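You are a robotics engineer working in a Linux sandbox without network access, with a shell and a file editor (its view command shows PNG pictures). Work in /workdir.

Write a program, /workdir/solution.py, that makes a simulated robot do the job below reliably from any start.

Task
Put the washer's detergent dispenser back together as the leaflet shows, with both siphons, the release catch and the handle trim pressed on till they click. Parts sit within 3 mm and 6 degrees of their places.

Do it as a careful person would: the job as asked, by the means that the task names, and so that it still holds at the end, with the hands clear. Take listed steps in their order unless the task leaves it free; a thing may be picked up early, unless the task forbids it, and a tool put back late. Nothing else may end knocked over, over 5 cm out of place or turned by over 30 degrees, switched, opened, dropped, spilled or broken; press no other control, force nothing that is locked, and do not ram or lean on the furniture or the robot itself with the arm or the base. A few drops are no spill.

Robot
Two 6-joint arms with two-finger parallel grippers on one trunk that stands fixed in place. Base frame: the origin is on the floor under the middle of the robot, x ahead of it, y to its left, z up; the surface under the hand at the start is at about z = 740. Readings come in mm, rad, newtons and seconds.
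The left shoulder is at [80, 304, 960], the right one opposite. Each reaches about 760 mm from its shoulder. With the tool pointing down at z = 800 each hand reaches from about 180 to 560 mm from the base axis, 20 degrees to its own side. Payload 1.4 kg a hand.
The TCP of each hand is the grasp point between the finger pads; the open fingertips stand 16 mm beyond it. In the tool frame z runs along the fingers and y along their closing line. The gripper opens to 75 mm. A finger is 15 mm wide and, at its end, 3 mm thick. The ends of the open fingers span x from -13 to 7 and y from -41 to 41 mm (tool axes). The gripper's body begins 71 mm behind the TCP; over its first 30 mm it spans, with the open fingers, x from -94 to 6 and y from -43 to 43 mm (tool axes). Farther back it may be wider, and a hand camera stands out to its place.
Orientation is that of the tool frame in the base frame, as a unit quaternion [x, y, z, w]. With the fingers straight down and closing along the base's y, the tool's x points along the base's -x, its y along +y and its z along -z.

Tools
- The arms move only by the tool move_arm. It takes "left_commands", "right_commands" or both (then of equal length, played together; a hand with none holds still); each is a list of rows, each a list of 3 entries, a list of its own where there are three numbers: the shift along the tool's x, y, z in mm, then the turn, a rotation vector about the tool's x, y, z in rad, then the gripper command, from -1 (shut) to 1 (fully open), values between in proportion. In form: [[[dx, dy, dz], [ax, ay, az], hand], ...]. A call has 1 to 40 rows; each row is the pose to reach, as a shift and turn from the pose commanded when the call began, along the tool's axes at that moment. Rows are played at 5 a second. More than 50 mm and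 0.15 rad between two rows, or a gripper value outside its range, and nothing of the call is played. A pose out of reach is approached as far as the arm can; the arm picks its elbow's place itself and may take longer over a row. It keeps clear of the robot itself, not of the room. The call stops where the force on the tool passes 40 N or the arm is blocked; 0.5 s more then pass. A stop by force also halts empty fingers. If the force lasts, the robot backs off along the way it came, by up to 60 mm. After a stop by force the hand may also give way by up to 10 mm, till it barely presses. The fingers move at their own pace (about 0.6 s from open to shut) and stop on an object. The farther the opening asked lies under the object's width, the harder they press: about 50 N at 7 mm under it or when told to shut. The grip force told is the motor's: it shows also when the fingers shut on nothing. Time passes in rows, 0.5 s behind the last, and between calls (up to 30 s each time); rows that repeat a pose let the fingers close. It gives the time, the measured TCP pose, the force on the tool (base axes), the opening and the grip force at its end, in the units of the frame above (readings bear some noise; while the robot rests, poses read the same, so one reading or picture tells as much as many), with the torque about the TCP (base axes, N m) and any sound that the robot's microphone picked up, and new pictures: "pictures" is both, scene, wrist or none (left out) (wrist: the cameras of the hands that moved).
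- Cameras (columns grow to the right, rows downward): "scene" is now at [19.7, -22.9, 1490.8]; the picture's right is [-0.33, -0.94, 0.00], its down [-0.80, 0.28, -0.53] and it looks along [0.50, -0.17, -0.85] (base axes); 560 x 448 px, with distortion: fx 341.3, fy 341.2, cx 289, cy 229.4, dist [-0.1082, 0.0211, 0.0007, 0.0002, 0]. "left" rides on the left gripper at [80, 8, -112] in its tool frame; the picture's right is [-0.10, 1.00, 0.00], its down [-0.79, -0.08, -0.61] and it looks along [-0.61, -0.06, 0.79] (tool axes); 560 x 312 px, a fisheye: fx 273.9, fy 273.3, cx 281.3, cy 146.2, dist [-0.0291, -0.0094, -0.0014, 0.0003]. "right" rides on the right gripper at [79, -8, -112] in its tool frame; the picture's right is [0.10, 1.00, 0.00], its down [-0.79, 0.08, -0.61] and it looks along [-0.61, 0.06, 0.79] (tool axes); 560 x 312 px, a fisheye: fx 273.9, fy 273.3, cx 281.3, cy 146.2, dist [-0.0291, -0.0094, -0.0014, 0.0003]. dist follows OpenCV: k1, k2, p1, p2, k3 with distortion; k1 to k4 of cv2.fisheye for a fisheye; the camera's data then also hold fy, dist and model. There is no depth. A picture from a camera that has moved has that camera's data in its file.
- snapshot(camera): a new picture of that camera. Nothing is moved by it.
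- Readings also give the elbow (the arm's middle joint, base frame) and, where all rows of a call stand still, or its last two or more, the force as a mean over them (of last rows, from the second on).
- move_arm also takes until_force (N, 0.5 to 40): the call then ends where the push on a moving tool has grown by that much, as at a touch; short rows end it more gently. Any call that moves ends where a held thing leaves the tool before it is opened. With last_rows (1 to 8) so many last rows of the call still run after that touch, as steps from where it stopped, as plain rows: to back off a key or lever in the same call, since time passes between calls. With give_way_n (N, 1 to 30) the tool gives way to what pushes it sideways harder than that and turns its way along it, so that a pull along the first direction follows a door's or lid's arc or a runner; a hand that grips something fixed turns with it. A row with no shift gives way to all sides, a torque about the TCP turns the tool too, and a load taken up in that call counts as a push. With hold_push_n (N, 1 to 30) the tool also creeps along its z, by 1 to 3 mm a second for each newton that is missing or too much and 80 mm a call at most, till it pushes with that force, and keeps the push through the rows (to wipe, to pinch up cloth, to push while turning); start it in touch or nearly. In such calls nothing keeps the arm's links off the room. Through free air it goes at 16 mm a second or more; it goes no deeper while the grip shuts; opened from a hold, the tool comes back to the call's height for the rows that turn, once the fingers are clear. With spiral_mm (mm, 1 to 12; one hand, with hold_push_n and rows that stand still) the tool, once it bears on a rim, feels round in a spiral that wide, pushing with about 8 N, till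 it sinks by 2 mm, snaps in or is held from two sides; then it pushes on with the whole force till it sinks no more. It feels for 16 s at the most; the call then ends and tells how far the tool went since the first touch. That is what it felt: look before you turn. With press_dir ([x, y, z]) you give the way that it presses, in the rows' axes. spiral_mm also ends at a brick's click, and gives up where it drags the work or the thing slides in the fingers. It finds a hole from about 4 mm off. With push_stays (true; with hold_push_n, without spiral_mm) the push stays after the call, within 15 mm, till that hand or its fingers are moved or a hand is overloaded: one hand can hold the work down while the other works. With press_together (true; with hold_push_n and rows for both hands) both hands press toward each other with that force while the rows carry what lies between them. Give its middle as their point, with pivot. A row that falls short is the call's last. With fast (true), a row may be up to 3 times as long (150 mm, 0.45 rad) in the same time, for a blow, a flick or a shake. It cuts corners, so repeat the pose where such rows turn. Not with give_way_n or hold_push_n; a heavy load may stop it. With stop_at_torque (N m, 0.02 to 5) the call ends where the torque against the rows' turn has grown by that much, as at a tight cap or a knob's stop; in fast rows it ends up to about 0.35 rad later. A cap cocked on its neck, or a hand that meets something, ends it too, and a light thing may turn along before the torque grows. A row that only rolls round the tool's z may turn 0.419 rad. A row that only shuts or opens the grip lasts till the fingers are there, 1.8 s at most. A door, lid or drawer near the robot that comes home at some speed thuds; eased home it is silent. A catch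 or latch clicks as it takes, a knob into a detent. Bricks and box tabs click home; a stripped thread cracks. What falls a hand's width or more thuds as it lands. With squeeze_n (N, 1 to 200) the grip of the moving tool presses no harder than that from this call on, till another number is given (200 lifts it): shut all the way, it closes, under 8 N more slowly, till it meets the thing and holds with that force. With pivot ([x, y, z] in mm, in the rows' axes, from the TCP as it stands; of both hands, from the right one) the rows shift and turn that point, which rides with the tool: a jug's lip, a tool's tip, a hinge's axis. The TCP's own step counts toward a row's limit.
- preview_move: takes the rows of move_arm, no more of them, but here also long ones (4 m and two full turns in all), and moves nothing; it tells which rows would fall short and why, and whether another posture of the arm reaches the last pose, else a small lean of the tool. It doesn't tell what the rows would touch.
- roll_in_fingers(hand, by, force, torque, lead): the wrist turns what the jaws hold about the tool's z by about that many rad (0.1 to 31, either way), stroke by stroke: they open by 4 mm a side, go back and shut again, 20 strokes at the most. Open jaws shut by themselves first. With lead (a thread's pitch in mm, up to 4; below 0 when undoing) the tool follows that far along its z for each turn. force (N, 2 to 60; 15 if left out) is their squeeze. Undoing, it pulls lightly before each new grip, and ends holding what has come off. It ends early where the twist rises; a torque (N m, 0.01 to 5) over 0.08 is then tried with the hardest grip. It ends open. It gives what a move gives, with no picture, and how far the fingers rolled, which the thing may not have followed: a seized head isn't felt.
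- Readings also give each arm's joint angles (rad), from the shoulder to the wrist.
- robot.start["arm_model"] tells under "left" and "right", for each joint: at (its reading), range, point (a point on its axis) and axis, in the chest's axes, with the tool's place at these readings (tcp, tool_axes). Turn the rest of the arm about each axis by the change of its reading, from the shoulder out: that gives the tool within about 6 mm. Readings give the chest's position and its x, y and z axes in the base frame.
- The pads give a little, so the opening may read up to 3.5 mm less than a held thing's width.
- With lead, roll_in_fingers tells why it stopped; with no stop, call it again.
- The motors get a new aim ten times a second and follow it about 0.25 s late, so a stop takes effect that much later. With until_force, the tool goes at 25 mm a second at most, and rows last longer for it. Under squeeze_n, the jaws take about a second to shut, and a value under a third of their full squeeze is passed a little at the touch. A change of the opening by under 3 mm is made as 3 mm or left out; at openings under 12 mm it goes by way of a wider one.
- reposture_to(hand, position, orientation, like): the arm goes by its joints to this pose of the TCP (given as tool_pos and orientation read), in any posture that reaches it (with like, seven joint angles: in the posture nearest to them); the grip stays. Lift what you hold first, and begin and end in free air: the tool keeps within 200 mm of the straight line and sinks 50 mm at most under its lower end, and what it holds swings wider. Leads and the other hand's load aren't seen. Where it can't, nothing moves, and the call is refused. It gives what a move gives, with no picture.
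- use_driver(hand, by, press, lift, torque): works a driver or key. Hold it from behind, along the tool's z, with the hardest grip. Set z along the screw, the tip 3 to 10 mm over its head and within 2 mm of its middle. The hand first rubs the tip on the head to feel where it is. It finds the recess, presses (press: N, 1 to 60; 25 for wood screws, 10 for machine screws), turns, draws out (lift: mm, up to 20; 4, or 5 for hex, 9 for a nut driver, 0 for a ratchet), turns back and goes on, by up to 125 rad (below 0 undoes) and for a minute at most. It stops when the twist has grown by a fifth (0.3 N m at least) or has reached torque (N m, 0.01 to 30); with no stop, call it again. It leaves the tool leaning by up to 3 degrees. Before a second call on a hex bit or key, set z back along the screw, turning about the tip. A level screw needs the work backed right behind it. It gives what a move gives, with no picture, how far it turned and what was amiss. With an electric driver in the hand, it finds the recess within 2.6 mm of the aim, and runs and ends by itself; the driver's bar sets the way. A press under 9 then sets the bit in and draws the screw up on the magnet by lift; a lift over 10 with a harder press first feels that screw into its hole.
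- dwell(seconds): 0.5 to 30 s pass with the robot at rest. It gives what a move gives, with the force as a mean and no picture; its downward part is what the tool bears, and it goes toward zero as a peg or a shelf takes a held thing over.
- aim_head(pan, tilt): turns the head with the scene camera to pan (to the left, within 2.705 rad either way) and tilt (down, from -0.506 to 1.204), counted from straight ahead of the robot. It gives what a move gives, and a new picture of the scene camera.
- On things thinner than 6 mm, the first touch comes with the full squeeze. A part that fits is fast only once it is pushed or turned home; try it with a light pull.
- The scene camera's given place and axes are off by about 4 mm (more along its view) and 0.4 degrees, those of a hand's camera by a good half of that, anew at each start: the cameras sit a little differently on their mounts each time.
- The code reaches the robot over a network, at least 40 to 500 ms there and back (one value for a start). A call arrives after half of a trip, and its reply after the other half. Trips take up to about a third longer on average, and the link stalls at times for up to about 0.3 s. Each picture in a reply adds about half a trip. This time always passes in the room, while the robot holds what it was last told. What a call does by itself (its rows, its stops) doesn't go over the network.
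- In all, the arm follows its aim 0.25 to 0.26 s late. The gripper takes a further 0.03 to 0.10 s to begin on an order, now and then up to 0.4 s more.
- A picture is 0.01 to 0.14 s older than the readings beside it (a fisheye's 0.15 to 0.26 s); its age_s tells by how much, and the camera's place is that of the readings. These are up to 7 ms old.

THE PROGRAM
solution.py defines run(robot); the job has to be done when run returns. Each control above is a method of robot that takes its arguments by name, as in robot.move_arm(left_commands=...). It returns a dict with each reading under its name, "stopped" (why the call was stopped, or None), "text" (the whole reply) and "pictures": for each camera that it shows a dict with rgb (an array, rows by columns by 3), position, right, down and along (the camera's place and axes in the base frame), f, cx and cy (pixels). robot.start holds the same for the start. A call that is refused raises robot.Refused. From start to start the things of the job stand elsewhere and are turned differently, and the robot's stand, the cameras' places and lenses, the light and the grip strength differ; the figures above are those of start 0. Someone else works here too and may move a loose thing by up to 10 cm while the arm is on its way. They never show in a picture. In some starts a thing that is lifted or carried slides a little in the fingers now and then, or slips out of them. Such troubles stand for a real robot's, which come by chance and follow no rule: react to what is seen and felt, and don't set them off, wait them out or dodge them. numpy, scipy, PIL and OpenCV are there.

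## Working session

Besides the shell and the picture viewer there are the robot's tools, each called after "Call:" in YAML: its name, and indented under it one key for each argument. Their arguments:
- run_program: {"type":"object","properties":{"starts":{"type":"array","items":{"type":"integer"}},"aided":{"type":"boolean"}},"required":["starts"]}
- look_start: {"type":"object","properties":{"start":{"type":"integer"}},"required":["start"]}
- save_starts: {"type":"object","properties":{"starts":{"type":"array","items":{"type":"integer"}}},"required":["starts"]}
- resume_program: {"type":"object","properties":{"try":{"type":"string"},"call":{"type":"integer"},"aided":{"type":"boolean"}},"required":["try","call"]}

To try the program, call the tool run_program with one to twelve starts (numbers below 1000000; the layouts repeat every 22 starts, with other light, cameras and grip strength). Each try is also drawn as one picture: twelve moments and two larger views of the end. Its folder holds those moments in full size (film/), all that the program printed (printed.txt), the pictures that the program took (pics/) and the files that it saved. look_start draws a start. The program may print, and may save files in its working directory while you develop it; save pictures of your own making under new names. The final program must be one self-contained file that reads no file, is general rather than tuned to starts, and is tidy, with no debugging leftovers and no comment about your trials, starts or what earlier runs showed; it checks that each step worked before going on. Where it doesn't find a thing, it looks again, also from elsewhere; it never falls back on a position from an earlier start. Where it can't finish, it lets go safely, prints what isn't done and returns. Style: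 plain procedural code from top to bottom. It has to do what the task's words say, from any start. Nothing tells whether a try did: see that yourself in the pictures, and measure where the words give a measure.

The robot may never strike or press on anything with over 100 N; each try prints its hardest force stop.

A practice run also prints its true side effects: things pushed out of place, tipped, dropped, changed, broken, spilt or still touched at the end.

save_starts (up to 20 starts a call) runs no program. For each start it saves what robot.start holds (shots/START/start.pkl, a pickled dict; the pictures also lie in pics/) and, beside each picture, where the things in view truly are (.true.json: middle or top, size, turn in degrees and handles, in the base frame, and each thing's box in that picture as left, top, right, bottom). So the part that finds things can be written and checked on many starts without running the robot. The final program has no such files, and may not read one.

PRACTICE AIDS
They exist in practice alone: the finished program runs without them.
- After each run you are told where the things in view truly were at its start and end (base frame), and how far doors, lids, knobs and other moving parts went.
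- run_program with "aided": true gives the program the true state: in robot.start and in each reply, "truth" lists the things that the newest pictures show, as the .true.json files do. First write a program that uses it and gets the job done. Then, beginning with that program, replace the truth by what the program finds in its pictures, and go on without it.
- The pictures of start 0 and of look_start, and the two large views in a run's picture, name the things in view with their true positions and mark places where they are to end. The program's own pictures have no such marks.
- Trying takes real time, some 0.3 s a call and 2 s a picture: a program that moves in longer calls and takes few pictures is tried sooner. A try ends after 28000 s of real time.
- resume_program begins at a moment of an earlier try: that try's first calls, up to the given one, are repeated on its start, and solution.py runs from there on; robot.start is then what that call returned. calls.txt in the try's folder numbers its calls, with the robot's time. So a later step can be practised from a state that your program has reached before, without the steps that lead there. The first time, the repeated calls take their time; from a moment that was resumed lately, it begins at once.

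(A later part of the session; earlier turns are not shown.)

```bash
cd /workdir && cat src/p7*
```

```text
# ---------------------------------------------------------------- planning

def finger_outline():
    """Points on one finger, with y counted outward from its pad."""
    points = []
    for z in (16, 12, 8, 4, 0, -4, -9, -14, -20, -26, -32, -38, -44, -50):
        back, thick = np.interp(-z, -FINGER[:, 0], FINGER[:, 1]), 2 + 0.39 * (16 - z)
        points += [(back, 0, z), (7.2, 0, z)] + [(x, thick, z) for x in np.linspace(back, 7.2, int((7.2 - back) / 9) + 2)]
    return np.array(points)


FINGER_POINTS = finger_outline()
BODY_POINTS = np.concatenate([skin((-98, 8, -52, 52, -100, -56), 22), skin((66, 96, -22, 22, -130, -98), 22),
                              skin((8, 66, -20, 20, -125, -104), 30), skin((-85, 0, -40, 40, -260, -130), 45)])
DISPENSER_GROUND = skin((-96, 96, -112, 96, 0, 0), 12)
STEP_COST = 1.2
LEAST_STEEP = -0.3  # how far down the fingers have to point at least
grasps = {}


def finger_points(openings):
    points = FINGER_POINTS + np.asarray(openings, float)[..., None, None] * Y / 2
    return np.concatenate([points, points * (1, -1, 1)], -2)


def grasps_of(name):
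    """All ways to hold a thing: the tool's pose in the thing's frame, the point held, the width there and a cost."""
    if name not in grasps:
        found = []
        for point, axis, width, cost in HOLDS[name]:
            for closing in (np.array(axis), -np.array(axis)):
                for angle in np.arange(-180, 180, 10) if name in HOLLOW else np.arange(-130, 131, 10):
                    R = np.array([np.cross(Z, closing), closing, -Z]).T @ turn(Y * angle * DEG)
                    for depth in (2, 4.5, 7, 10):
                        T = pose(point + R[:, 2] * (depth - 16), R)
                        points = np.concatenate([finger_points(width + 4), finger_points(width + 16), BODY_POINTS])
                        if not within(SHAPE[name]['bulk'] + (-1.2, 1.2) * 3, apply(T, points)).any():
                            found.append((T, point, width, cost + 0.03 * (10 - depth)))
        grasps[name] = dict(zip(('tool', 'point', 'width', 'cost'), map(np.array, zip(*found))))
    return grasps[name]


def obstacles(things):
    """Height maps in which the things are widened by a little and by a good margin."""
    top = heights(things)
    return cv2.dilate(top, disc(2)), cv2.dilate(top, disc(12))


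def all_but(*names):
    return {name: T for name, T in places.items() if name not in names}


def headroom(points, top):
    return (points[..., 2] - top[cells(points)]).min(-1)


def arm_cost(hand, T, lift):
    """How awkward it is for the arm to reach these tool poses and to rise from them."""
    drift = hands[hand]['drift']
    joints, margin = joints_for(hand, shifted(T, -drift[6:]), drift[:6])
    margin = np.minimum(margin, joints_for(hand, shifted(T, Z * lift - drift[6:]), drift[:6])[1])
    lean, across = np.arccos(np.clip(-T[..., 2, 2], -1, 1)), np.clip(np.abs(joints[..., 0]) - 0.85, 0, 2) / 0.4
    return np.where(margin > 0.06, (lean / (55 * DEG)) ** 2 + across ** 2 + 1.2 * np.clip(1 - margin / 0.3, 0, 1) ** 2, np.inf)


def crowding(T, widths, maps, gaps):
    """How tight it is round the hand at these poses, and by how much the fingers can best open there."""
    costs, best = np.full(len(T), np.inf), np.zeros(len(T))
    for first in range(0, len(T), 500):
        some = np.arange(first, min(first + 500, len(T)))
        body = headroom(apply(T[some], BODY_POINTS), maps[1])
        some, body = some[body > 6], body[body > 6]
        for gap in gaps:
            points = apply(T[some], finger_points(np.minimum(widths[some] + gap, 75)))
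            free = headroom(points, maps[0]) > 1.0
            some, body, points = some[free], body[free], points[free]
            costs[some] = 0.4 * (headroom(points, maps[1]) < 0) + 0.5 * np.clip(1 - body / 25, 0, 1) + 0.05 * (gaps[-1] - gap)
            best[some] = gap
    return costs, best


def off_the_table(T, widths, most):
    """These poses of the tool, raised by so much at most to keep its fingertips off the table."""
    return shifted(T, Z * np.clip(TABLE_Z + 1.2 - apply(T, finger_points(widths + 8))[..., 2].min(1), 0, most)[:, None])


def holding_costs(name, poses, maps, lift=45, gaps=(8, 16, 24)):
    """For each hand, pose of the thing and grasp: the cost of holding it so. Also the gap for the fingers."""
    grasp = grasps_of(name)
    costs, gap = np.full((2, len(poses), len(grasp['cost'])), np.inf, np.float32), np.zeros((len(poses), len(grasp['cost'])), np.float32)
    for at, thing in enumerate(poses):
        T = thing @ grasp['tool']
        by = np.nonzero((np.abs(T[:, 2, 1]) < 0.06) & (T[:, 2, 2] < LEAST_STEEP))[0]
        arm = np.array([arm_cost(hand, T[by], lift) for hand in hands])
        by, arm = by[np.isfinite(arm).any(0)], arm[:, np.isfinite(arm).any(0)]
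        T = off_the_table(T[by], grasp['width'][by], 7) if name in PLATES else T[by]
        tight, gap[at, by] = crowding(T, grasp['width'][by], maps, gaps)
        costs[:, at, by] = arm + tight + grasp['cost'][by] / 2
    return costs, gap


def picking_costs(name, maps):
    """For each hand and grasp: the cost of taking the thing from its place, the tool's pose on it and the opening.

    Out at the arm's reach the fingers may meet a loose thing askew; it then turns into line as they shut.
    A plate that lies flat is taken by the very tips.
    """
    grasp, place = grasps_of(name), places[name]
    lift = 55 if name in PLATES else 40
    costs, gap = holding_costs(name, place[None], maps, lift)
    T = place @ grasp['tool']
    tools = inv(place) @ off_the_table(T, grasp['width'], 7 * (name in PLATES))
    costs, tools, opening = costs[:, 0], np.array([tools] * 2), np.array([grasp['width'] + gap[0]] * 2)
    usable = np.nonzero((np.abs(T[:, 2, 1]) < 0.06) & (T[:, 2, 2] < LEAST_STEEP))[0]
    yaws, tilts = (np.union1d(angles, np.negative(angles)) for angles in SKEWS.get(name, ((0,), (0,))))
    point, along = apply(place, grasp['point'][usable]), np.cross(T[usable, :3, 1], Z)
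    for awkward, yaw, tilt in sorted((0.8 + (yaw / 25) ** 2 + (tilt / 15) ** 2, yaw, tilt) for yaw in yaws for tilt in tilts):
        if awkward > costs.min() + 2.4:
            break
        R = turn(Z * yaw * DEG) @ turn(along * tilt * DEG)
        askew = pose(point - (R @ point[..., None])[..., 0], R) @ T[usable]
        wide = grasp['width'][usable] + 0.5 * (abs(yaw) + abs(tilt))
        askew = off_the_table(askew, wide, 7 if name in PLATES else 2.5 + abs(tilt) / 6)
        tight, gap = crowding(askew, wide, maps, (8, 16))
        for k, hand in enumerate(hands):
            cost = arm_cost(hand, askew, lift) + tight + grasp['cost'][usable] / 2 + awkward
            better = cost < costs[k, usable]
            chosen = usable[better]
            costs[k, chosen], tools[k, chosen], opening[k, chosen] = cost[better], inv(place) @ askew[better], (wide + gap)[better]
    return costs, tools, np.minimum(opening, 75)


def seats_of(name):
    """The poses in the dispenser's frame in which the part is home."""
    count = 12 if name in SIPHONS else 1 if name == 'front panel' else 2
    return pose(PARTS[name][0], turn(np.arange(count)[:, None] * Z * 2 * np.pi / count))


def seat_crowding(name):
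    """For each seat and grasp: how tight it is round the hand in the dispenser, and the gap that the fingers can open by."""
    body, order, grasp = pose((500, 0, TABLE_Z)), list(PARTS), grasps_of(name)
    things = {other: body @ seats_of(other)[0] for other in order[:order.index(name)]}
    top = heights(dict(things, dispenser=body), np.full(MAP_SHAPE, TABLE_Z, np.float32))
    T = shifted((body @ seats_of(name)[:, None] @ grasp['tool']).reshape(-1, 4, 4), -Z * 4)
    costs, gap = np.full(len(T), np.inf), np.zeros(len(T))
    upright = T[:, 2, 2] < (-0.9 if name in CLICKING else -0.5)
    widths = np.tile(grasp['width'], len(seats_of(name)))[upright]
    costs[upright], gap[upright] = crowding(T[upright], widths, (cv2.dilate(top, disc(1)), cv2.dilate(top, disc(10))), (1, 5, 9))
    costs[gap < 5] = np.inf
    return costs.reshape(-1, len(grasp['cost'])), gap.reshape(-1, len(grasp['cost']))


def seating_costs(name, bodies, maps):
    """For each hand, pose of the dispenser, seat and grasp: the cost of fitting the part so."""
    grasp, (tight, _) = grasps_of(name), seat_crowding(name)
    seat, by = np.nonzero(np.isfinite(tight))
    tools, back = np.unique((seats_of(name)[seat] @ grasp['tool'][by]).round(4) + 0.0, axis=0, return_inverse=True)
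    costs = np.zeros((2, len(bodies), len(tools)), np.float32)
    for at, body in enumerate(bodies):
        T = body @ tools
        lean = np.arccos(np.clip(-T[:, 2, 2], -1, 1))
        blocked = headroom(apply(T, BODY_POINTS[::3]), maps[1]) < 6
        for k, hand in enumerate(hands):
            cost = arm_cost(hand, T, PARTS[name][1] + 35) + (lean / (30 * DEG)) ** 2
            if name in CLICKING:
                # To press, the arm needs short levers, and room toward the trunk for the pose that it is then sent to.
                out = np.linalg.norm((T[:, :3, 3] - arm_base(hand))[:, :2], axis=-1)
                cost += (out / 480) ** 2 + np.clip((345 - T[:, 0, 3]) / 22, 0, 5) ** 2
            costs[k, at] = np.where(blocked, np.inf, cost)
    return costs[:, :, back.ravel()] + (tight[seat, by] + grasp['cost'][by]).astype(np.float32), seat, by


def footprint(name):
    low, high = SHAPE[name]['corners'].min(0), SHAPE[name]['corners'].max(0)
    return skin(np.c_[low, high], max(12, SHAPE[name]['size'].max() / 12))


def distance_to(mask):
    return cv2.distanceTransform((~mask).astype(np.uint8), cv2.DIST_L2, 3) * CELL


def room_to_take_plates():
    """The cells that a hand covers low down when it takes the plates, which may stand far out, in the easiest way."""
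    mask = np.zeros(MAP_SHAPE, bool)
    for name in PLATES:
        if name in places and name not in seated:
            costs, tools, _ = picking_costs(name, obstacles(all_but('dispenser', *PARTS)))
            points = apply(places[name] @ tools[np.unravel_index(costs.argmin(), costs.shape)], BODY_POINTS)
            if np.isfinite(costs.min()) and points[:, 2].min() < TABLE_Z + 95:
                mask |= ground_under(points[points[:, 2] < TABLE_Z + 95])
    return mask


def free_poses(name, keep_clear):
    """Ways to put the part down on bare table, with a cost for being near other things or walls."""
    space = distance_to((heights(all_but(name)) > TABLE_Z) | ~room['bare'] | keep_clear)
    spots = [(x, y) for x in range(250, 620, 45) for y in range(-495, 500, 45) if space[cells(np.array((x, y)))] > 25]
    ups = [up for up in RESTS[name] if up[2] > places[name][2, 2] - 0.3]
    poses = np.array([resting(name, up, yaw, spot) for spot in spots for up in ups for yaw in np.arange(12) * np.pi / 6]).reshape(-1, 4, 4)
    gap, walls = space[cells(apply(poses, footprint(name)))].min(1), distance_to(room['floor'] > 1000)[cells(poses[:, :3, 3])]
    costs = np.where(gap > 18, np.clip(1 - gap / 60, 0, 1) + np.clip(2.5 - walls / 60, 0, 2) + 1.5 * (name in PLATES), np.inf)
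    chosen = np.random.default_rng(0).permutation(np.nonzero(np.isfinite(costs))[0])[:600]
    return poses[chosen], costs[chosen]


def cheapest_chain(pick, put, remaining, extra):
    """The first move of the cheapest chain of moves; gives its whole cost, the hand, the grasp and the pose's number.

    A chain ends at a pose for what remains to be done from there, and each pose on the way costs its extra.
    """
    for _ in range(3):
        onward = (put + (remaining + extra)[:, None]).min(1)
        remaining = np.minimum(remaining, (put + onward[:, None]).min((0, 2)) + STEP_COST)
    total = pick[:, None] + put + (remaining + extra)[:, None]
    hand, at, by = np.unravel_index(total.argmin(), total.shape)
    return total.min(), hand, by, at


def move_of(name, picking, hand, by, goal, gap, home):
    grasp = grasps_of(name)
    return {'name': name, 'hand': list(hands)[hand], 'pick': picking[1][hand, by], 'opening': picking[2][hand, by],
            'held': grasp['tool'][by], 'point': grasp['point'][by], 'width': grasp['width'][by], 'goal': goal, 'gap': gap, 'home': home}


def plan_part(name, body, keep_clear=None):
    """The next move that brings a part toward its seat in the dispenser at this pose, or only aside from some cells."""
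    maps, aside = obstacles(all_but(name)), keep_clear is not None
    picking = picking_costs(name, maps)
    seating, seat, by = seating_costs(name, body[None], obstacles(all_but('dispenser', name, *(PARTS if aside else seated))))
    direct = picking[0][:, by] + seating[:, 0]
    best, move = np.inf, None
    if not aside and np.isfinite(direct).any():
        best, (hand, k) = direct.min(), np.unravel_index(direct.argmin(), direct.shape)
        move = move_of(name, picking, hand, by[k], seats_of(name)[seat[k]], seat_crowding(name)[1][seat[k], by[k]], True)
    if best > picking[0].min() + seating.min() + STEP_COST + 0.6 or aside:
        poses, extra = free_poses(name, room_to_take_plates() | (keep_clear if aside else False))
        if len(poses):
            put, gap = holding_costs(name, poses, maps)
            remaining = (put[:, :, by] + seating).min((0, 2)) + STEP_COST
            cost, hand, grasp, at = cheapest_chain(picking[0], put, np.minimum(remaining, 50 if aside else np.inf), extra)
            if cost < best:
                best, move = cost, move_of(name, picking, hand, grasp, poses[at], gap[at, grasp], False)
    LOG('plan', name, '%.1f' % best, describe(move))  # DEV
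    return move


def plan_laying_by(hand):
    """A free place where the hand can put down what it holds, and the gap that the fingers can open by there."""
    state = hands[hand]
    poses, costs = free_poses(state['load'], room_to_take_plates())
    T = shifted(poses, Z * 2) @ inv(state['held'])
    tight, gap = crowding(T, np.full(len(T), state['width']), obstacles(all_but(state['load'])), (8, 16, 24))
    costs = costs + tight + arm_cost(hand, T, 45)
    return (poses[costs.argmin()], gap[costs.argmin()]) if np.isfinite(costs).any() else (state['origin'], 8)


def in_the_way(mask):
    """The loose parts that lie on or by some cells."""
    space = distance_to(mask)
    return [name for name in PARTS if name in places and name not in seated and space[cells(apply(places[name], footprint(name)))].min() < 18]


def plan_dispenser(worth):
    """The next move toward the pose where the dispenser is best worked on, if that is worth so much."""
    todo, needed = [name for name in PARTS if name not in seated], room_to_take_plates()
    fixed = obstacles(all_but('dispenser', *PARTS))
    space = distance_to((fixed[0] > TABLE_Z) | ~room['table'] | needed)
    bodies = np.array([resting('dispenser', Z, yaw, (x, y)) for x in range(280, 530, 30) for y in range(-320, 321, 40)
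                       for yaw in np.arange(18) * np.pi / 9])
    bodies = np.concatenate([places['dispenser'][None], bodies[space[cells(apply(bodies, DISPENSER_GROUND))].min(1) > 12]])
    ground = cells(apply(bodies, DISPENSER_GROUND))
    work, extra = 40.0 * needed[ground].any(1), np.full(len(bodies), STEP_COST)
    for name in todo:
        seating, _, by = seating_costs(name, bodies, fixed)
        pick = picking_costs(name, obstacles(all_but(name)))[0] if name in places else np.zeros((2, len(grasps_of(name)['cost'])))
        easiest = np.minimum(pick.min(1), 8)
        regrasped = np.minimum(easiest + STEP_COST + 1, easiest[::-1] + STEP_COST + 2.5) + 3 * (name in PLATES)
        work += np.minimum((np.minimum(pick[:, by], regrasped[:, None])[:, None] + seating).min((0, 2)), 40)
        if name in places:
            gap = distance_to(ground_under(apply(places[name], footprint(name))))[ground].min(1)
            work += 0.5 * np.clip(1 - gap / 50, 0, 1)
            extra += (gap < 18) * (8 if name in PLATES else 4 if name == 'front panel' else 1.5)
    picking = picking_costs('dispenser', obstacles(all_but('dispenser')))
    put, gap = holding_costs('dispenser', bodies, fixed)
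    cost, hand, by, at = cheapest_chain(picking[0], put, work, extra)
    LOG('work pose: stay %.1f move %.1f there %.1f' % (work[0], cost, work[at]))  # DEV
    if cost + worth >= work[0]:
        return None
    move = move_of('dispenser', picking, hand, by, bodies[at], gap[at, by], False)
    LOG(describe(move))  # DEV
    return move
```

```bash
cd /workdir && sed -n 1,290p src/p8*
```

```text
# ---------------------------------------------------------------- getting about

def bulk_of(hand):
    """Points all round the hand and what it holds, in the tool's frame."""
    state = hands[hand]
    load = [apply(state['held'], footprint(state['load']))] if state['load'] else []
    return np.concatenate([finger_points(max(state['opening'], state['width'])), BODY_POINTS] + load)


def raised(hand, T, lift):
    """A pose about that much higher, drawn in and leaned as far as the arm needs."""
    if lift <= 0:
        return T
    q = joints_for(hand, shifted(T, Z * lift))[0]
    q += max(0, 0.6 - q[2]) * np.array([0, -0.5, 1, -0.5, 0, 0])
    return tool_for(hand, np.clip(q, JOINT_LOW + 0.08, JOINT_HIGH - 0.08))


def route(hand, start, end, lowest):
    """The lowest way between two poses that clears everything, and by how much it does."""
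    points, load = bulk_of(hand), hands[hand]['load']
    top, best = obstacles(all_but(load, *(seated if load == 'dispenser' else ())))[1], (-np.inf, [])
    for level in np.arange(lowest, 220, 32):
        first, last = (raised(hand, T, TABLE_Z + level - apply(true_pose_at(hand, T), points)[:, 2].min()) for T in (start, end))
        across = arc(hand, first, last)
        clear = headroom(apply(np.array([true_pose_at(hand, T) for T in across]), points), top).min()
        if clear > best[0]:
            best = clear, (arc(hand, start, first) if first is not start else []) + across + (arc(hand, last, end) if last is not end else [])
        if clear > 25:
            break
    return best


def park_pose(hand):
    return pose((190, 440 * SIDE[hand], 1000), DOWN)


def has_lost(hand):
    """Whether the thing that the hand took up has left its fingers."""
    state = hands[hand]
    return bool(state['load']) and state['width'] < max(1.0, state['gripped'] - 4)


def go_to(robot, hand, end, pictures='none'):
    """Takes the hand through the free air to a pose as its motors read it, higher up if it is held up on the way."""
    state = hands[hand]
    for lowest in (35, 130):
        start = state['aim']
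        clear, path = route(hand, start, end, lowest)
        for swing in (0, -0.5, 0.5) if clear < 15 else ():
            via = turned(pose(arm_base(hand) + (270, 0, 0), DOWN), Z * swing, arm_base(hand))
            there, back = route(hand, start, via, lowest), route(hand, via, end, lowest)
            if min(there[0], back[0]) > clear + 5:
                clear, path = min(there[0], back[0]), there[1] + back[1]
        LOG('tight route', clear) if clear < 15 else None  # DEV
        reply = play(robot, hand, path + [end] * 2, pictures)
        if not state['short'] or has_lost(hand) or np.linalg.norm((state['read'] - end)[:3, 3]) < 25:
            break
    return reply


def park(robot, hand):
    if np.linalg.norm((hands[hand]['aim'] - park_pose(hand))[:3, 3]) > 15:
        go_to(robot, hand, park_pose(hand))


def travel(robot, hand, target):
    """Takes the tool to a true pose in free air, with the other arm out of the way; gives the view from there."""
    park(robot, OTHER[hand])
    return hand_view(robot, hand, go_to(robot, hand, shifted(reading_for(hand, target), Z * 4), 'wrist'))


def step_to(robot, hand, target, pace=10.0):
    return hand_view(robot, hand, slide(robot, hand, target, pace, 'wrist'))


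def come_again(robot, hand, end):
    """Backs off and comes down to a commanded pose always the same way, so that the joints' friction cancels out."""
    aim = hands[hand]['aim']
    aside = unit(np.cross(Z, end[:3, 3] - arm_base(hand)))
    clear = shifted(aim, Z * max(0, end[2, 3] + 3 - aim[2, 3]))
    top, halfway = shifted(end, Z * 13 - 3 * aside * np.sign(aside @ places['dispenser'][:3, 1])), shifted(end, Z * 6)
    path = line(aim, clear, 10) + line(clear, top, 10) + [top] + line(top, halfway, 4) + line(halfway, end, 4) + [end]
    return hand_view(robot, hand, play(robot, hand, path, 'wrist'))


# ---------------------------------------------------------------- looking closely

looked_along = {}  # the lines of sight that were tried on a thing since it was last moved


def viewpoints(hand, target, distance, unseen=()):
    """Tool poses from which the hand's camera has a point in sight, with their lines of sight and a cost."""
    camera = hands[hand]['camera']
    ray = camera[:3, :3] @ (0, -np.sin(12 * DEG), np.cos(12 * DEG))
    swing = turn(Z * np.arctan2(*(target - arm_base(hand))[1::-1]))
    R = np.array([swing @ turn(-Y * lean * DEG) @ turn(X * side * DEG) @ DOWN @ turn(Z * roll * DEG)
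                  for lean in (-15, 0, 15, 30, 45) for side in (-20, 0, 20) for roll in (-90, -45, 0, 45, 90)])
    far = np.repeat(distance + np.array([0, 40, 90, 150, 230]), len(R))
    R = np.tile(R, (5, 1, 1))
    sight = R @ ray
    T = pose(target - sight * far[:, None] - R @ camera[:3, 3], R)
    clear = headroom(apply(T, np.concatenate([finger_points(75), BODY_POINTS])), obstacles(places)[1]) > 28
    hidden = headroom(target - sight[:, None] * np.arange(10, 160, 4)[:, None], obstacles(all_but(*unseen))[0]) < 5
    cost = arm_cost(hand, T, 0) + far / 150 + 2 * hidden + 1.5 * (1 + sight[:, 2])
    usable = clear & np.isfinite(cost)
    return T[usable], sight[usable], cost[usable]


def look_from(robot, hand, T):
    hands[hand]['opening'] = 75.0
    view = travel(robot, hand, T)
    see_landmarks(view)
    return view


def calibrate(robot, hand):
    """Looks at the dispenser and the slotted rest from several postures to learn the errors of the arm's joints."""
    visited = []
    while hands[hand]['looks'] < 5 and len(visited) < 7:
        rest_is_near = 'rest' in places and np.linalg.norm(middle_of('rest') - arm_base(hand)) < 720
        name = 'rest' if len(visited) in (2, 3) and rest_is_near else 'dispenser'
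        poses, _, cost = viewpoints(hand, middle_of(name), 220, [name, *PARTS])
        if not len(poses):
            visited.append(np.full(6, 9.0))
            continue
        joints = joints_for(hand, poses)[0]
        novelty = np.min([np.linalg.norm((joints - q) * (2, 2, 1, 1, 1.5, 0.7), axis=1) for q in visited], 0) if visited else 0
        k = np.argmin(cost - 1.5 * np.minimum(novelty, 1.3))
        visited.append(joints[k])
        view = look_from(robot, hand, poses[k])
        LOG('calib', hand, name, hands[hand]['looks'], places[name][:3, 3], hands[hand]['drift'][:6] / DEG, hands[hand]['drift'][6:])  # DEV
        SHOW(view, 'calib')  # DEV


def mouth_shows(view, name):
    """Whether the end of a part that faces the camera is the one with the hole; gives that and whether it was taken to be."""
    T, height = inv(view['pose']) @ places[name], SHAPE[name]['size'][2]
    end = height * (inv(T)[2, 3] > height / 2)
    spots = [(r * np.cos(a), r * np.sin(a), end) for a in np.arange(16) * np.pi / 8 for r in (1, 2.5, 3.5, 4.5, 5.2)]
    dark, middling, bright = np.percentile(sample(view['colour'].sum(2), project(view, apply(T, spots))), (8, 50, 92))
    LOG('mouth', name, end, '%.2f' % ((bright - dark) / middling))  # DEV
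    return bright - dark > 0.6 * middling, end == 0


def is_over_dispenser(name):
    x, y, _ = apply(inv(places['dispenser']), middle_of(name)) if name in PARTS and 'dispenser' in places else np.full(3, np.inf)
    return abs(x) < 78 and -112 < y < 95


def recognise(view, name):
    """Finds a loose thing near its known place, however it lies; gives how well it fits and its pose."""
    if is_over_dispenser(name):
        fit = see(view, name, 10, (-8, 0, 8), 3)
        if fit > 0.62:
            return fit, places[name]
    fit, T = locate(view, name, [middle_of(name)], 25, [places[name][2, :3]])
    if fit < 0.85:
        spots = [middle_of(name)] + [spot for spot in likely_spots(view, name)[:3] if np.linalg.norm(spot - middle_of(name)) < 160]
        other = locate(view, name, spots[:1 if fit > 0.7 else 4], 30, RESTS[name])
        fit, T = other if other[0] > fit + 0.08 else (fit, T)
    return fit, T


def inspect(robot, name, rounds=3):
    """Has a close look at how a loose thing lies; gives whether it was there."""
    hand = min(hands, key=lambda hand: np.linalg.norm(middle_of(name) - arm_base(hand)))
    calibrate(robot, hand)
    poses, sight, cost = viewpoints(hand, middle_of(name), 150 if SHAPE[name]['size'].max() < 150 else 215, [name])
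    along = np.abs(sight @ places[name][:3, 2 if name in HOLLOW else 1])
    if name in HOLLOW or name in PLATES:
        cost += 6 * np.clip(0.6 - along, 0, 1)
    elif name == 'front panel' and places[name][2, 2] > 0.9:
        cost += 6 * np.clip(along - 0.2, 0, 1)  # to see on which side its hooks are
    for _ in range(min(2, len(poses))):
        k = np.argmin(cost + 1.5 * sum(sight @ earlier > 0.85 for earlier in looked_along.setdefault(name, [])))
        looked_along[name].append(sight[k])
        view, before = look_from(robot, hand, poses[k]), places[name]
        fit, T = recognise(view, name)
        LOG('inspect', name, hand, '%.2f' % fit, apply(T, SHAPE[name]['middle']), T[2, :3])  # DEV
        if fit < 0.62:
            SHOW(view, 'unseen')  # DEV
            continue
        place(name, T)
        SHOW(view, 'inspect')  # DEV
        if name == 'dispenser':
            see(view, name, 8, (0,), 2)
        if is_over_dispenser(name):
            return True
        if name in HOLLOW:
            hollow, expected = mouth_shows(view, name)
            if hollow != expected:
                place(name, T @ pose(Z * SHAPE[name]['size'][2], turn(X * np.pi)))
        settle(name)
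        moved = np.linalg.norm(middle_of(name) - apply(before, SHAPE[name]['middle']))
        if rounds > 1 and (moved > 35 or abs(T[:3, 2] @ before[:3, 2]) < 0.87):
            looked_along[name].clear()
            return inspect(robot, name, rounds - 1)
        for other in all_but(name, 'leaflet', 'dispenser', 'rest', *seated):
            if np.linalg.norm(middle_of(other) - middle_of(name)) < 60 + SHAPE[other]['size'].max() / 2:
                see(view, other, 14, (-5, 0, 5), 2, 0.7)
                settle(other)
        return True
    return False


def survey(robot, names):
    """Looks over the table for things, with the head's camera first and then with those of the hands."""
    for hand in hands:
        park(robot, hand)
    for name in names + list(seated) * ('dispenser' in names):
        places.pop(name, None)
    for pan in (0, 0.45, -0.45):
        if any(name not in places for name in names):
            view = make_view(robot.aim_head(pan=pan, tilt=0.98)['pictures']['scene'])
            see_table(view)
            see_room(view, [name for name in names if name not in places])
            SHOW(view, 'survey')  # DEV
    for x, y in ((330, -200), (560, -200), (450, -480), (330, 200), (560, 200), (450, 450)):
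        hand, missing = 'left' if y > 0 else 'right', [name for name in names if name not in places and name != 'leaflet']
        poses, _, cost = viewpoints(hand, np.array((x, y, TABLE_Z)), 300) if missing and not hands[hand]['load'] else ((), (), ())
        if len(poses):
            view = look_from(robot, hand, poses[cost.argmin()])
            see_room(view, missing)
            SHOW(view, 'sweep')  # DEV


def find(robot, name):
    """Finds out how a loose thing lies now; gives whether it was found."""
    found = False
    for attempt in range(4):
        if attempt or name not in places:
            survey(robot, [name])
        if name not in places:
            if not ruled_out:
                break
            ruled_out.clear()
        elif inspect(robot, name):
            found = True
            break
        elif attempt:
            ruled_out.append(middle_of(name))
    ruled_out.clear()
    return found


# ---------------------------------------------------------------- handling

def pick(robot, move):
    """Takes a thing up as planned, steering by the hand's camera; gives whether it is in the hand."""
    hand, name = move['hand'], move['name']
    state, anchor = hands[hand], places[name]
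    calibrate(robot, hand)
    state['opening'], back = move['opening'], unit(Z - (anchor @ move['pick'])[:3, 2])
    view = travel(robot, hand, shifted(anchor @ move['pick'], back * 45))
    see_landmarks(view)
    for k in range(5):
        last = places[name]
        place(name, anchor)
        fit = see(view, name, 12 if k == 0 else 8, (-6, 0, 6) if k == 0 else (0,), 1, 0.4)
        if fit <= 0.4:
            place(name, last)
        target = places[name] @ move['pick']
        LOG('  pick %.2f' % fit, fmt(inv(tool(hand)) @ target), 'anchor', (places[name] - anchor)[:3, 3])  # DEV
        SHOW(view, 'pick')  # DEV
        if fit < (0.45, 0.2, 0, 0, 0)[k]:
            slide(robot, hand, shifted(tool(hand), Z * 30))
            return False
        off = (target - tool(hand))[:3, 3]
        if k == 4 or (k > 1 and np.linalg.norm(off[:2]) < 1.8 and abs(off[2]) < 1.2):
            break
        view = step_to(robot, hand, shifted(target, back * 18 * (k == 0))) if k < 2 else come_again(robot, hand, lag(hand) @ target)
    if np.ptp(apply(places[name], SHAPE[name]['corners'])[:, 2]) < 8:
        touch_down(robot, hand, 3)
    set_jaws(robot, hand, 0)
    looked_along.pop(name, None)
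    seen = inv(tool(hand)) @ places[name]
    axes = turn(aligning((seen @ move['held'])[:3, 1], Y)) @ seen[:3, :3]
    grip = pose(apply(seen, move['point']) * (1, 0, 1) - axes @ move['point'], axes)
    state.update(load=name, grip=grip, held=grip, gripped=state['width'], origin=places[name])
    LOG('  shut', state['width'], fmt(grip @ move['held']))  # DEV
    landmarks.pop('rest' if name in PLATES else name, None)
    if abs(state['width'] - move['width']) < 3.5 and not has_lost(hand):
        view = step_to(robot, hand, shifted(tool(hand), Z * (PARTS[name][1] + 15 if is_over_dispenser(name) else 40)))
        if not has_lost(hand):
            fit = see_load(view, just_taken=True)
            LOG('  lifted %.2f' % fit, state['width'], fmt(state['held'] @ move['held']))  # DEV
            SHOW(view, 'lifted')  # DEV
            return True
        place(name, state['origin'])
```

```bash
cd /workdir && sed -n 291,540p src/p8*; cat src/p9*; cat dev/log.py
```

```text
    let_go(robot, hand, move['opening'] - state['width'])
    return False


def let_go(robot, hand, gap):
    """Opens the fingers by a gap and draws the hand straight up; gives the view from there."""
    state = hands[hand]
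    set_jaws(robot, hand, min(state['width'] + gap + 1.5, 75))
    state['load'] = None
    return step_to(robot, hand, shifted(tool(hand), Z * 45))


def put_down(robot, hand, goal, gap):
    """Stands the held thing on the table at a pose."""
    state = hands[hand]
    name = state['load']
    if not has_lost(hand):
        view = travel(robot, hand, shifted(goal, Z * 30) @ inv(state['held']))
    if not has_lost(hand):
        fit = see_load(view)
        LOG('  over spot %.2f' % fit, state['width'], fmt(state['held'] @ inv(state['grip'])))  # DEV
        SHOW(view, 'over')  # DEV
        slide(robot, hand, shifted(goal, Z * 16) @ inv(state['held']))
        slide(robot, hand, shifted(goal, Z * 4) @ inv(state['held']), 4)
        touch_down(robot, hand, 6)
        LOG('  down', fmt(inv(goal) @ tool(hand) @ state['held']))  # DEV
        place(name, tool(hand) @ state['held'])
        level = state['read'][2, 3]
        lower(robot, hand, -4)
        # A thin plate stays upright best when it is let go just clear of the table.
        for _ in range(4 * (name in PLATES)):
            if state['read'][2, 3] < level + 1.5:
                lower(robot, hand, -2)
    LOG('LOST', name, state['width']) if has_lost(hand) else None  # DEV
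    view = let_go(robot, hand, gap)
    SHOW(view, 'put')  # DEV
    settle(name)


# ---------------------------------------------------------------- fitting

OFFSET_STEP = 0.25
OFFSETS = (np.moveaxis(np.indices((73, 73)), 0, -1) - 36) * OFFSET_STEP


def off_seat(hand, seat):
    """How far the held part is from its seat, along the dispenser's axes."""
    return (inv(places['dispenser']) @ tool(hand) @ hands[hand]['held'] - seat)[:3, 3]


def tool_over(hand, seat, offset):
    return places['dispenser'] @ shifted(seat, offset) @ inv(hands[hand]['held'])


def finger_room(hand, seat):
    """How far the fingers stay above everything when the part is home as it sits in the hand now."""
    state, T = hands[hand], tool_over(hand, seat, (0, 0, 0))
    clear = headroom(apply(T, finger_points(state['width'] + 3)), heights(all_but(state['load'])))
    LOG('    finger room', clear, arm_cost(hand, T, 0)) if clear < 0 else None  # DEV
    return clear if np.isfinite(arm_cost(hand, T, 0)) else -np.inf


def see_dispenser(view, reach):
    """Measures the dispenser, and by its panel once that is on, as the trim goes there; gives whether it is in its place."""
    fit = see(view, 'dispenser', reach, (-3, 0, 3) if reach > 4 else (0,), 2)
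    if fit <= 0.5 and reach < 14:
        fit = see(view, 'dispenser', 14, (-4, 0, 4), 2)
    if 'front panel' in seated and see(view, 'front panel', 6, (0,), 1, 0.65) > 0.65:
        place('dispenser', places['front panel'] @ inv(seated['front panel']))
        fit += 0.3
    view['fit'] = fit  # DEV
    return fit > 0.5


def see_both(view, seat, reach=4.0):
    """Measures the held part and the dispenser; gives whether both are still there."""
    hand = view['hand']
    if has_lost(hand):
        return False
    found = see_dispenser(view, reach)
    fit = see_load(view, off_seat(hand, seat)[2] > PARTS[hands[hand]['load']][1] - 4)
    LOG('  ins %.2f %.2f' % (view['fit'], fit), off_seat(hand, seat), to_step(inv(places['dispenser'] @ seat) @ tool(hand) @ hands[hand]['held'])[3:] / DEG, 'hand', hands[hand]['width'], fmt(hands[hand]['held'] @ inv(hands[hand]['grip'])))  # DEV
    SHOW(view, 'ins')  # DEV
    return found


def likeliest_spot(landings, sunk, error, sight, play):
    """Where the guide most likely is, given where the part came down so far and where it sank.

    Pictures err mostly along the line of sight, so an error in the guide's height also tells of one sideways.
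    """
    away = OFFSETS - 0.7 * np.clip(error, -4, 4) * sight[:2] / max(sight[2], 60)
    along, across = away @ unit(sight[:2]), away @ unit(np.cross(Z, sight)[:2])
    odds = sum(share / (a * b) * np.exp(-0.5 * ((along / a) ** 2 + (across / b) ** 2)) for share, a, b in ((0.8, 1.9, 1.0), (0.2, 3.5, 2.5)))
    for landing, sank in zip(landings, sunk):
        slips_in = 0.01 + 0.92 / (1 + np.exp(5 * (np.linalg.norm((OFFSETS - landing[:2]) / play, axis=-1) - 1)))
        odds = odds * (slips_in if sank else 1 - slips_in)
    odds = cv2.GaussianBlur(odds, (0, 0), sigmaX=0.7 * play[1] / OFFSET_STEP, sigmaY=0.7 * play[0] / OFFSET_STEP)
    return OFFSETS[np.unravel_index(odds.argmax(), odds.shape)]


def seek(robot, hand, seat, view):
    """Taps the part lightly on its guide, spot by spot, till it sinks onto it; gives whether it did."""
    state = hands[hand]
    _, entry, play = PARTS[state['load']]
    landings, spot, level, tries, drop = [], np.zeros(2), entry - 2.0, 0, 0.55 * min(entry, 8)
    while len(landings) < 30:
        if not see_both(view, seat) or finger_room(hand, seat) < -3 - 0.3 * entry:
            break
        hover, trim, tries = off_seat(hand, seat), lag(hand), tries + 1
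        if tries > 3 or (np.linalg.norm(hover[:2] - spot) < 0.3 + 0.4 * tries + 0.6 * bool(landings) and hover[2] < max(level, entry) + 8):
            lower(robot, hand, hover[2] - level + 5)
            if level - 5.5 < off_seat(hand, seat)[2] < level - 1 + 3 * (not landings):
                lower(robot, hand, 4)
            landed = off_seat(hand, seat)
            LOG('  tap', spot, landed, 'level %.1f' % level)  # DEV
            if landed[2] < level - drop:
                return True
            landings.append((hover + landed) / 2 * (1, 1, 0) + Z * landed[2])
            tops = np.array(landings)[:, 2]
            top = np.median(tops[tops > tops.max() - 2.5])
            sight = (inv(places['dispenser']) @ view['pose'])[:3, 3] - seat[:3, 3] - Z * entry
            level, tries = max(top, entry - 2 - len(landings)), 0
            spot = likeliest_spot(landings, tops < level - drop, (top - entry) * (top > entry - 3.5), sight, play)
        view = come_again(robot, hand, trim @ tool_over(hand, seat, (*spot, max(level, entry) + 5)))
    return False


def press(robot, hand, most, travel_left):
    """Presses straight down, harder and harder and with a little sway, till it clicks or gives way; then eases off."""
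    state = hands[hand]
    start, first, aside = state['aim'], state['read'][:3, 3], np.zeros(3)
    for k, newtons in enumerate(np.arange(5, most + 6, 2.5)):
        if heard['click']:
            break
        sway = 1.5 * np.array([np.cos(2.4 * k), np.sin(2.4 * k), 0])
        felt = bear(robot, hand, aside + sway - Z * newtons)
        aside += 0.5 * (felt + sway) * (1, 1, 0)
        moved = state['read'][:3, 3] - first
        LOG('  press %.0f' % newtons, felt, moved, heard['click'])  # DEV
        if state['short'] or felt[2] > most or -moved[2] > travel_left + 0.25 * newtons or np.linalg.norm(moved[:2]) > 8:
            break
    if not state['short']:
        eased = shifted(start, state['read'][:3, 3] - first)
        play(robot, hand, line(state['aim'], eased, 8) + [eased] * 2)


def insert(robot, hand, seat):
    """Brings the held part down its guide in the dispenser; gives whether it got there."""
    name, entry = hands[hand]['load'], PARTS[hands[hand]['load']][1]
    standoff = -Y * 6 * (name == 'front panel')
    for attempt in range(2):
        view = travel(robot, hand, tool_over(hand, seat, standoff + Z * (entry + 25)))
        see_landmarks(view)
        if see_both(view, seat, 14):
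            break
        if has_lost(hand) or attempt:
            return False
        survey(robot, ['dispenser'])
        if 'dispenser' not in places or finger_room(hand, seat) == -np.inf:
            return False
    landmarks.pop('dispenser', None)
    heard['click'] = False
    if seek(robot, hand, seat, step_to(robot, hand, tool_over(hand, seat, standoff + Z * (entry + 5)))):
        slide(robot, hand, shifted(tool(hand), -places['dispenser'][:3, 2] * off_seat(hand, seat)[2]), 4)
        touch_down(robot, hand, 4)
        if off_seat(hand, seat)[2] > 4.5 and finger_room(hand, seat) > 0:
            press(robot, hand, 8, off_seat(hand, seat)[2])
            touch_down(robot, hand, 3)
        see_both(hand_view(robot, hand, {}), seat)
        off = off_seat(hand, seat)
        if not has_lost(hand) and off[2] < max(5, 0.5 * entry) and np.linalg.norm(off[:2]) < 6:
            lower(robot, hand, -5)
            twist = to_step(inv(places['dispenser'] @ seat) @ places[name])[5]
            if name == 'release catch' and abs(twist) > 1.5 * DEG:
                LOG('  untwist', twist / DEG)  # DEV
                slide(robot, hand, turned(tool(hand), -Z * twist, middle_of(name)))
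            return True
    slide(robot, hand, shifted(tool(hand), Z * max(10, entry + 20 - off_seat(hand, seat)[2])), 6)
    return False


def press_on_top(robot, hand, name, seat):
    """Presses a part that sits on its guide home with the shut fingertips."""
    set_jaws(robot, hand, 0)
    axes, view = tool(hand)[:3, :3], hand_view(robot, hand, {})
    tip = axes @ (1.5 - np.clip(40 * axes[2, 0], -4, 4), 0, 16)
    for height in (20, 8, 8):
        see_dispenser(view, 6)
        target = pose(apply(places['dispenser'] @ seat, Z * (SHAPE[name]['size'][2] + height)) - tip, axes)
        view = come_again(robot, hand, lag(hand) @ target)
    SHOW(view, 'top')  # DEV
    touch_down(robot, hand, 6)
    press(robot, hand, 33, 3)
    lower(robot, hand, -5)
    return step_to(robot, hand, shifted(tool(hand), Z * 50))


def see_on_seat(view, name, seat):
    """Looks for a part on its seat, then above it and askew; gives how well it fits and whether it is home."""
    home = places['dispenser'] @ seat
    set_screens(view, name)
    frame = pose(apply(home, SHAPE[name]['middle']))
    T, fit, _ = best_fit(view, name, [home], frame, 5, (1.7, 1.7, 1), (0.4, 0.4, 5))
    for lift in np.arange(3, PARTS[name][1] + 4, 6) if fit < 0.75 else ():
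        other, better, _ = best_fit(view, name, [shifted(home, Z * lift)], frame, 8, (3, 3, 3), (4, 4, 6))
        if better > max(fit + 0.2, 0.6):
            T, fit = other, better - 0.1
    place(name, T)
    off = to_step(inv(home) @ T)
    LOG('  home? %s %.2f' % (name, fit), fmt(to_pose(off)))  # DEV
    SHOW(view, 'home')  # DEV
    return fit, np.linalg.norm(off[:2]) < 5.5 and off[2] < 3.5 and np.linalg.norm(off[3:]) < 6 * DEG


def sits_home(robot, hand, view, name, seat):
    """Whether the part is seen on its seat, in this view or else in others; its place is noted as it is seen."""
    poses, sight, cost = viewpoints(hand, apply(places['dispenser'] @ seat, SHAPE[name]['middle']), 170, [name, 'dispenser'])
    for attempt in range(3):
        fit, home = see_on_seat(view, name, seat) if see_dispenser(view, 8) else (0, False)
        if (home and fit > 0.55 - 0.1 * attempt) or (attempt and fit > 0.6) or attempt == 2 or not len(poses):
            return home and fit > 0.3
        k = cost.argmin()
        cost += 2 * (sight @ sight[k] > 0.85)
        view = look_from(robot, hand, poses[k])


def make_fast(robot, hand, seat, gap):
    """Lets go of the part in its guide and sees to it that it is home; gives whether it is."""
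    name = hands[hand]['load']
    place(name, places['dispenser'] @ seat)
    view = let_go(robot, hand, gap)
    if name not in CLICKING:
        return sits_home(robot, hand, view, name, seat)
    for _ in range(3):
        if not heard['click']:
            view = press_on_top(robot, hand, name, seat)
    if see_dispenser(view, 8):
        see_on_seat(view, name, seat)
    return heard['click']


# ---------------------------------------------------------------- the job

THINGS = ['leaflet', 'dispenser', 'front panel', 'rest', 'gel flap', 'bleach baffle', 'softener cover', 'release catch',
          'blue siphon', 'green siphon', 'handle trim']


def carry_out(robot, move):
    """Picks a thing up and puts it down or in, as planned."""
    globals()['MOVE'] = move  # DEV
    hand, name = move['hand'], move['name']
    if not pick(robot, move):
        return
    if not move['home']:
        put_down(robot, hand, move['goal'], move['gap'])
    elif not insert(robot, hand, move['goal']):
        LOG('PUT BACK', name)  # DEV
        put_down(robot, hand, *plan_laying_by(hand))
    elif make_fast(robot, hand, move['goal'], move['gap']):
        seated[name] = move['goal']
        place('dispenser', places['dispenser'])
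        LOG('SEATED', name, 'clicked', heard['click'], 't=%.0f' % NOW[0])  # DEV


def move_aside(robot, name, cells_wanted, body):
    move = plan_part(name, body, cells_wanted) if find(robot, name) else None
    if move:
        carry_out(robot, move)
    return move is not None


def arrange_dispenser(robot, worth):
    """Stands the dispenser where the hands can best work on it, if that is worth so much; gives whether anything was moved."""
    moved = False
    for _ in range(8):
        move = plan_dispenser(worth) if 'dispenser' in places else None
        if move is None:
            break
        site = ground_under(apply(move['goal'], DISPENSER_GROUND))
        in_way = [name for name in in_the_way(site) if not is_over_dispenser(name)]
        if not in_way:
            carry_out(robot, move)
            find(robot, 'dispenser')
            worth = max(worth, 1.5)
        elif not move_aside(robot, in_way[0], site, move['goal']):
            break
        moved = True
    return moved


def fit_part(robot, name):
    """Brings a part home, making room first where it has to; gives whether it is home."""
    for _ in range(12):
        if name in seated or not find(robot, name) or not ('dispenser' in places or find(robot, 'dispenser')):
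            break
        move = plan_part(name, places['dispenser'])
        if move:
            carry_out(robot, move)
            continue
        needed = room_to_take_plates()
        in_way = [other for other in in_the_way(needed) if other not in PLATES] if name in PLATES else []
        if not (move_aside(robot, in_way[0], needed, places['dispenser']) if in_way else arrange_dispenser(robot, 5)):
            break
    return name in seated


def check_all(robot):
    """Looks whether the cover and the plates have stayed on their seats; those that haven't count as loose again."""
    hand = min(hands, key=lambda hand: np.linalg.norm(middle_of('dispenser') - arm_base(hand)))
    poses, _, cost = viewpoints(hand, middle_of('dispenser'), 215, ['dispenser', *PARTS])
    for name in [name for name in seated if name in HUES and name not in CLICKING and len(poses)]:
        if not sits_home(robot, hand, look_from(robot, hand, poses[cost.argmin()]), name, seated[name]):
            del seated[name]


def run(robot):
    wake(robot)
    survey(robot, THINGS)
    if 'dispenser' in places:
        arrange_dispenser(robot, 0)
    if 'dispenser' in places and all(fit_part(robot, name) for name in PARTS):
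        check_all(robot)
        for name in PARTS:
            fit_part(robot, name)
    for hand in hands:
        park(robot, hand)
    undone = [name for name in PARTS if name not in seated]
    print('Not fitted: ' + ', '.join(undone) if undone else 'The dispenser is together.')
    LOG('t=%.0f' % NOW[0], '\n' + '.' * 2500)  # DEV
import pickle,time
np.set_printoptions(precision=1,suppress=True,linewidth=170)
def LOG(*a): print(*a,flush=True)
def fmt(T): e=to_step(T); return '%s%s'%(e[:3].round(1),(e[3:]/DEG).round(1))
def lean_of(T): return np.degrees(np.arccos(np.clip(-T[2,2],-1,1)))*(1 if T[2,0]<=0 else -1)
def describe(m):
    if m is None: return 'NO MOVE'
    n=m['name']; a=places[n]@m['pick']; g=(places['dispenser']@m['goal'] if m['home'] else m['goal']); b=g@m['held']
    return '%s w%d+%d lean %d->%d skew %d roll %d->%d m %.2f %.2f to %s up %s yaw %d gap %d'%(m['hand'],m['width'],m['opening']-m['width'],lean_of(a),lean_of(b),np.degrees(np.linalg.norm(to_step(inv(m['pick'])@m['held'])[3:])),
        joints_for(m['hand'],a)[0][5]/DEG,joints_for(m['hand'],b)[0][5]/DEG,joints_for(m['hand'],a)[1],joints_for(m['hand'],b)[1],'SEAT' if m['home'] else g[:2,3].round(),g[2,:3].round(),np.degrees(np.arctan2(g[1,1],g[0,1])),m['gap'])
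SHOTS=[]; TRUTH=[]; NOW=[0]
def SAID(hand,r):
    keep=[l for l in r['text'].split('\n') if l and not l.startswith(('left_','right_','chest','head pan','time:','left joints','right joints','Picture','picture'))]
    t=' | '.join(keep).replace('the force on the tool changed by as much as was asked; the commanded pose now lies on the row\'s line, as far along as the tool got','touch')
    if r['stopped'] or 'click' in t or 'heard' in t or 'reach' in t: print('   >>',t[:260],np.array(r[hand+'_force']),'t=%.0f'%r['time'],flush=True)
    NOW[0]=r['time']
    with open('calls.pkl','ab') as f: pickle.dump(dict(hand=hand,time=r['time'],aim=globals().get('SENT'),read=hands[hand]['read'],force=r[hand+'_force'],torque=r[hand+'_ft_torque'],width=hands[hand]['width'],load=hands[hand]['load']),f)
    if r.get('truth'): TRUTH[:]=r['truth']
def SHOW(view,tag):
    import zlib,copy
    d={k:v for k,v in view.items() if k not in('maps','log','colour','screens','gripper')}
    d.update(tag=tag,places=places,truth=TRUTH,hands=hands,seated=seated,landmarks=landmarks,doubt=doubt,time=NOW[0],room=zlib.compress(pickle.dumps(room),1),move=globals().get('MOVE'))
    with open('views.pkl','ab') as f: pickle.dump(d,f)
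    print('#%d'%len(SHOTS),end=' '); SHOTS.append(tag)
def restore(robot):
    import zlib,base64
    d=pickle.loads(zlib.decompress(base64.b64decode(STATE)))
    places.update(d['places']); seated.update(d['seated'])
    for h in hands: hands[h].update(d['hands'][h])
    landmarks.update(d['landmarks']); doubt[:]=d['doubt']; room.update(pickle.loads(zlib.decompress(d['room'])))
    note(robot.start); return d.get('move')
```

```bash
cd /workdir && cp -r src tmp/src_v5 && ls runs | tail -30 && cat dev/ed.py dev/sum.py tmp/mv.py dev/drop.py dev/x7.py dev/resume.py
```

```text
027_start203
027_start204
027_start206
027_start211
027_start212
027_start213
027_start215
027_start216
028_start220
028_start223
028_start227
028_start229
028_start230
028_start231
028_start232
028_start234
028_start236
028_start238
028_start239
028_start241
029_start243
029_start244
029_start245
029_start246
029_start247
029_start248
029_start250
029_start255
029_start256
029_start257
def sub(f,a,b,n=1):
    f=glob.glob('/workdir/src/%s*'%f)[0]; s=open(f).read(); assert s.count(a)>=1,(f,a); open(f,'w').write(s.replace(a,b) if n==0 else s.replace(a,b,n))
def between(f,a,b,new):
    f=glob.glob('/workdir/src/%s*'%f)[0]; s=open(f).read(); i=s.index(a); j=s.index(b,i) if b else len(s); open(f,'w').write(s[:i]+new+s[j:])
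import glob
"""sum.py RUN : one line per start"""
import sys,glob,re
for d in sorted(glob.glob('/workdir/runs/%s_*'%sys.argv[1]),key=lambda d:int(d.split('start')[-1])):
    s=int(d.split('start')[-1]); out=[]; taps=0; top=0; F=0
    for l in open(d+'/printed.txt',errors='replace'):
        l=re.sub(r'^(#\d+ )+','',l).strip()
        if l.startswith('tap'): taps+=1
        if l.startswith('press'):
            m=re.search(r'\[(.*?)\]',l); F=float(m.group(1).split()[2])
        if l.startswith('SEATED'): out.append('%s:%d%s'%(l.split()[1][:2]+l.split()[2][0],taps,'@%.0f'%F if 'True' in l else '')); taps=0; F=0
        elif l.startswith('PUT BACK'): out.append('BACK(%d)'%taps); taps=0
        elif l.startswith('LOST'): out.append('LOST')
        elif 'NO MOVE' in l: out.append('NOMOVE')
        elif l.startswith('SLID'): out.append('slid')
        elif l.startswith('slid?'):
            a=l.split()
            pass
        elif l.startswith('>>') and 'stopped' in l: out.append('STOP' if 'blocked' not in l else 'blk')
        elif l.startswith('>>') and 'reach' in l: out.append('rch')
        elif l.startswith('>>') and 'heard' in l and 'snap' not in l: out.append(l.split('heard:')[1].split()[0])
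        elif l.startswith('tight'): out.append('tight')
        elif l.startswith(('Not fitted','The disp','Traceback','t=')): out.append(l[:28])
    print(s,'L%d'%(s%22),*out)
import sys; A=sys.argv; __name__='x'; exec(open('/workdir/dev/view.py').read())
# mv.py size cols RUN:idx,idx:name[%*!] ...
ims=[]; cache={}
for a in A[3:]:
    run,idx,spec=a.split(':'); raw=spec.endswith('!'); spec=spec.rstrip('!'); full=spec.endswith('*'); pad=45 if spec.endswith('%') else 14; spec=spec.rstrip('*%')
    if run not in cache: cache={run:views(run.replace('_','_start'))}
    for i in idx.split(','):
        v=revive(cache[run][int(i)]); ims.append(show(v,[named(k) for k in spec.split('+')],int(A[1]),'%s %s %s'%(run,i,v['tag']),raw,full,pad))
cv2.imwrite('/workdir/tmp/v.png',tile(ims,int(A[2])))

# ---- dev only: open the fingers in mid-carry
DROP={'armed':False}; RNG=np.random.default_rng(int(time.time()*1000)%100000)
_play=play
def play(robot,hand,path,pictures='none'):
    st=hands[hand]
    if DROP['armed'] and st['load'] and len(path)>11:
        DROP['armed']=False; path=path[:40]
        k=int(RNG.integers(4,len(path)-5)); part=path[:k+3]
        steps=[to_step(inv(st['aim'])@T) for T in part]
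        rows=[[s[:3].tolist(),s[3:].tolist(),-1.0 if i<k else float(min(1,(st['width']+12)/37.5-1))] for i,s in enumerate(steps)]
        r=note(robot.move_arm(**{hand+'_commands':rows},pictures='none')); st['aim']=part[-1]
        T=true_pose_at(hand,path[k])@st['held']
        LOG('FORCED DROP',st['load'],'row %d/%d'%(k,len(path)),'height %.0f'%(apply(T,SHAPE[st['load']]['corners'])[:,2].min()-740),T[:3,3],T[2,:3],r.get('heard'))
        take_aim(robot,hand); set_jaws(robot,hand,0); st['short']=True
        return dict(r,pictures={})
    return _play(robot,hand,path,pictures)
def TRUE(name):
    return [(t['centre'],t['yaw'],t['tilt']) for t in TRUTH if t['name']==name]

def run(robot):
    wake(robot); survey(robot,THINGS); arrange_dispenser(robot,0)
    bad=set()
    for name in ['blue siphon','release catch','handle trim','softener cover','front panel','gel flap','release catch','front panel','handle trim','bleach baffle','release catch']:
        if name in bad: continue
        DROP['armed']=True; res='LOOPED'; n=0
        for k in range(8):
            if not find(robot,name): res='NOTFOUND'; break
            LOG('STATE',name,middle_of(name),places[name][2,:3],'true',TRUE(name))
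            move=plan_part(name,places['dispenser'])
            if move is None: res='NOMOVE'; break
            if move['home'] and not DROP['armed']: res='READY'; break
            n+=not DROP['armed']
            carry_out(robot,move)
        LOG('RESULT',name,res,n,places[name][2,:3] if name in places else None,TRUE(name),'t=%.0f'%NOW[0])
        DROP['armed']=False
        if res!='READY': bad.add(name)
        if name in seated: bad.add(name)
        if NOW[0]>2300: break
    for hand in hands: park(robot,hand)
    LOG('t=%.0f' % NOW[0], '\n' + '.' * 2500)
"""resume.py RUN VIEW script.py : builds solution.py with the state of that view; prints the call to resume from"""
import os,zlib,base64,sys
A=sys.argv; __name__='x'; exec(open('/workdir/dev/view.py').read())
d=views(A[1])[int(A[2])]; st={k:d[k] for k in('places','seated','hands','landmarks','doubt','room','move') if k in d}
open('/workdir/tmp/state.py','w').write('STATE=%r\n'%base64.b64encode(zlib.compress(pickle.dumps(st))))
os.system('/workdir/dev/build.sh tmp/state.py '+A[3])
run=glob.glob('/workdir/runs/%s*'%A[1])[0]
if 'time' in d: print(run,min(((abs(float(l.split()[1])-d['time']),l.strip()) for l in open(run+'/calls.txt') if l[0].isdigit())))
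```

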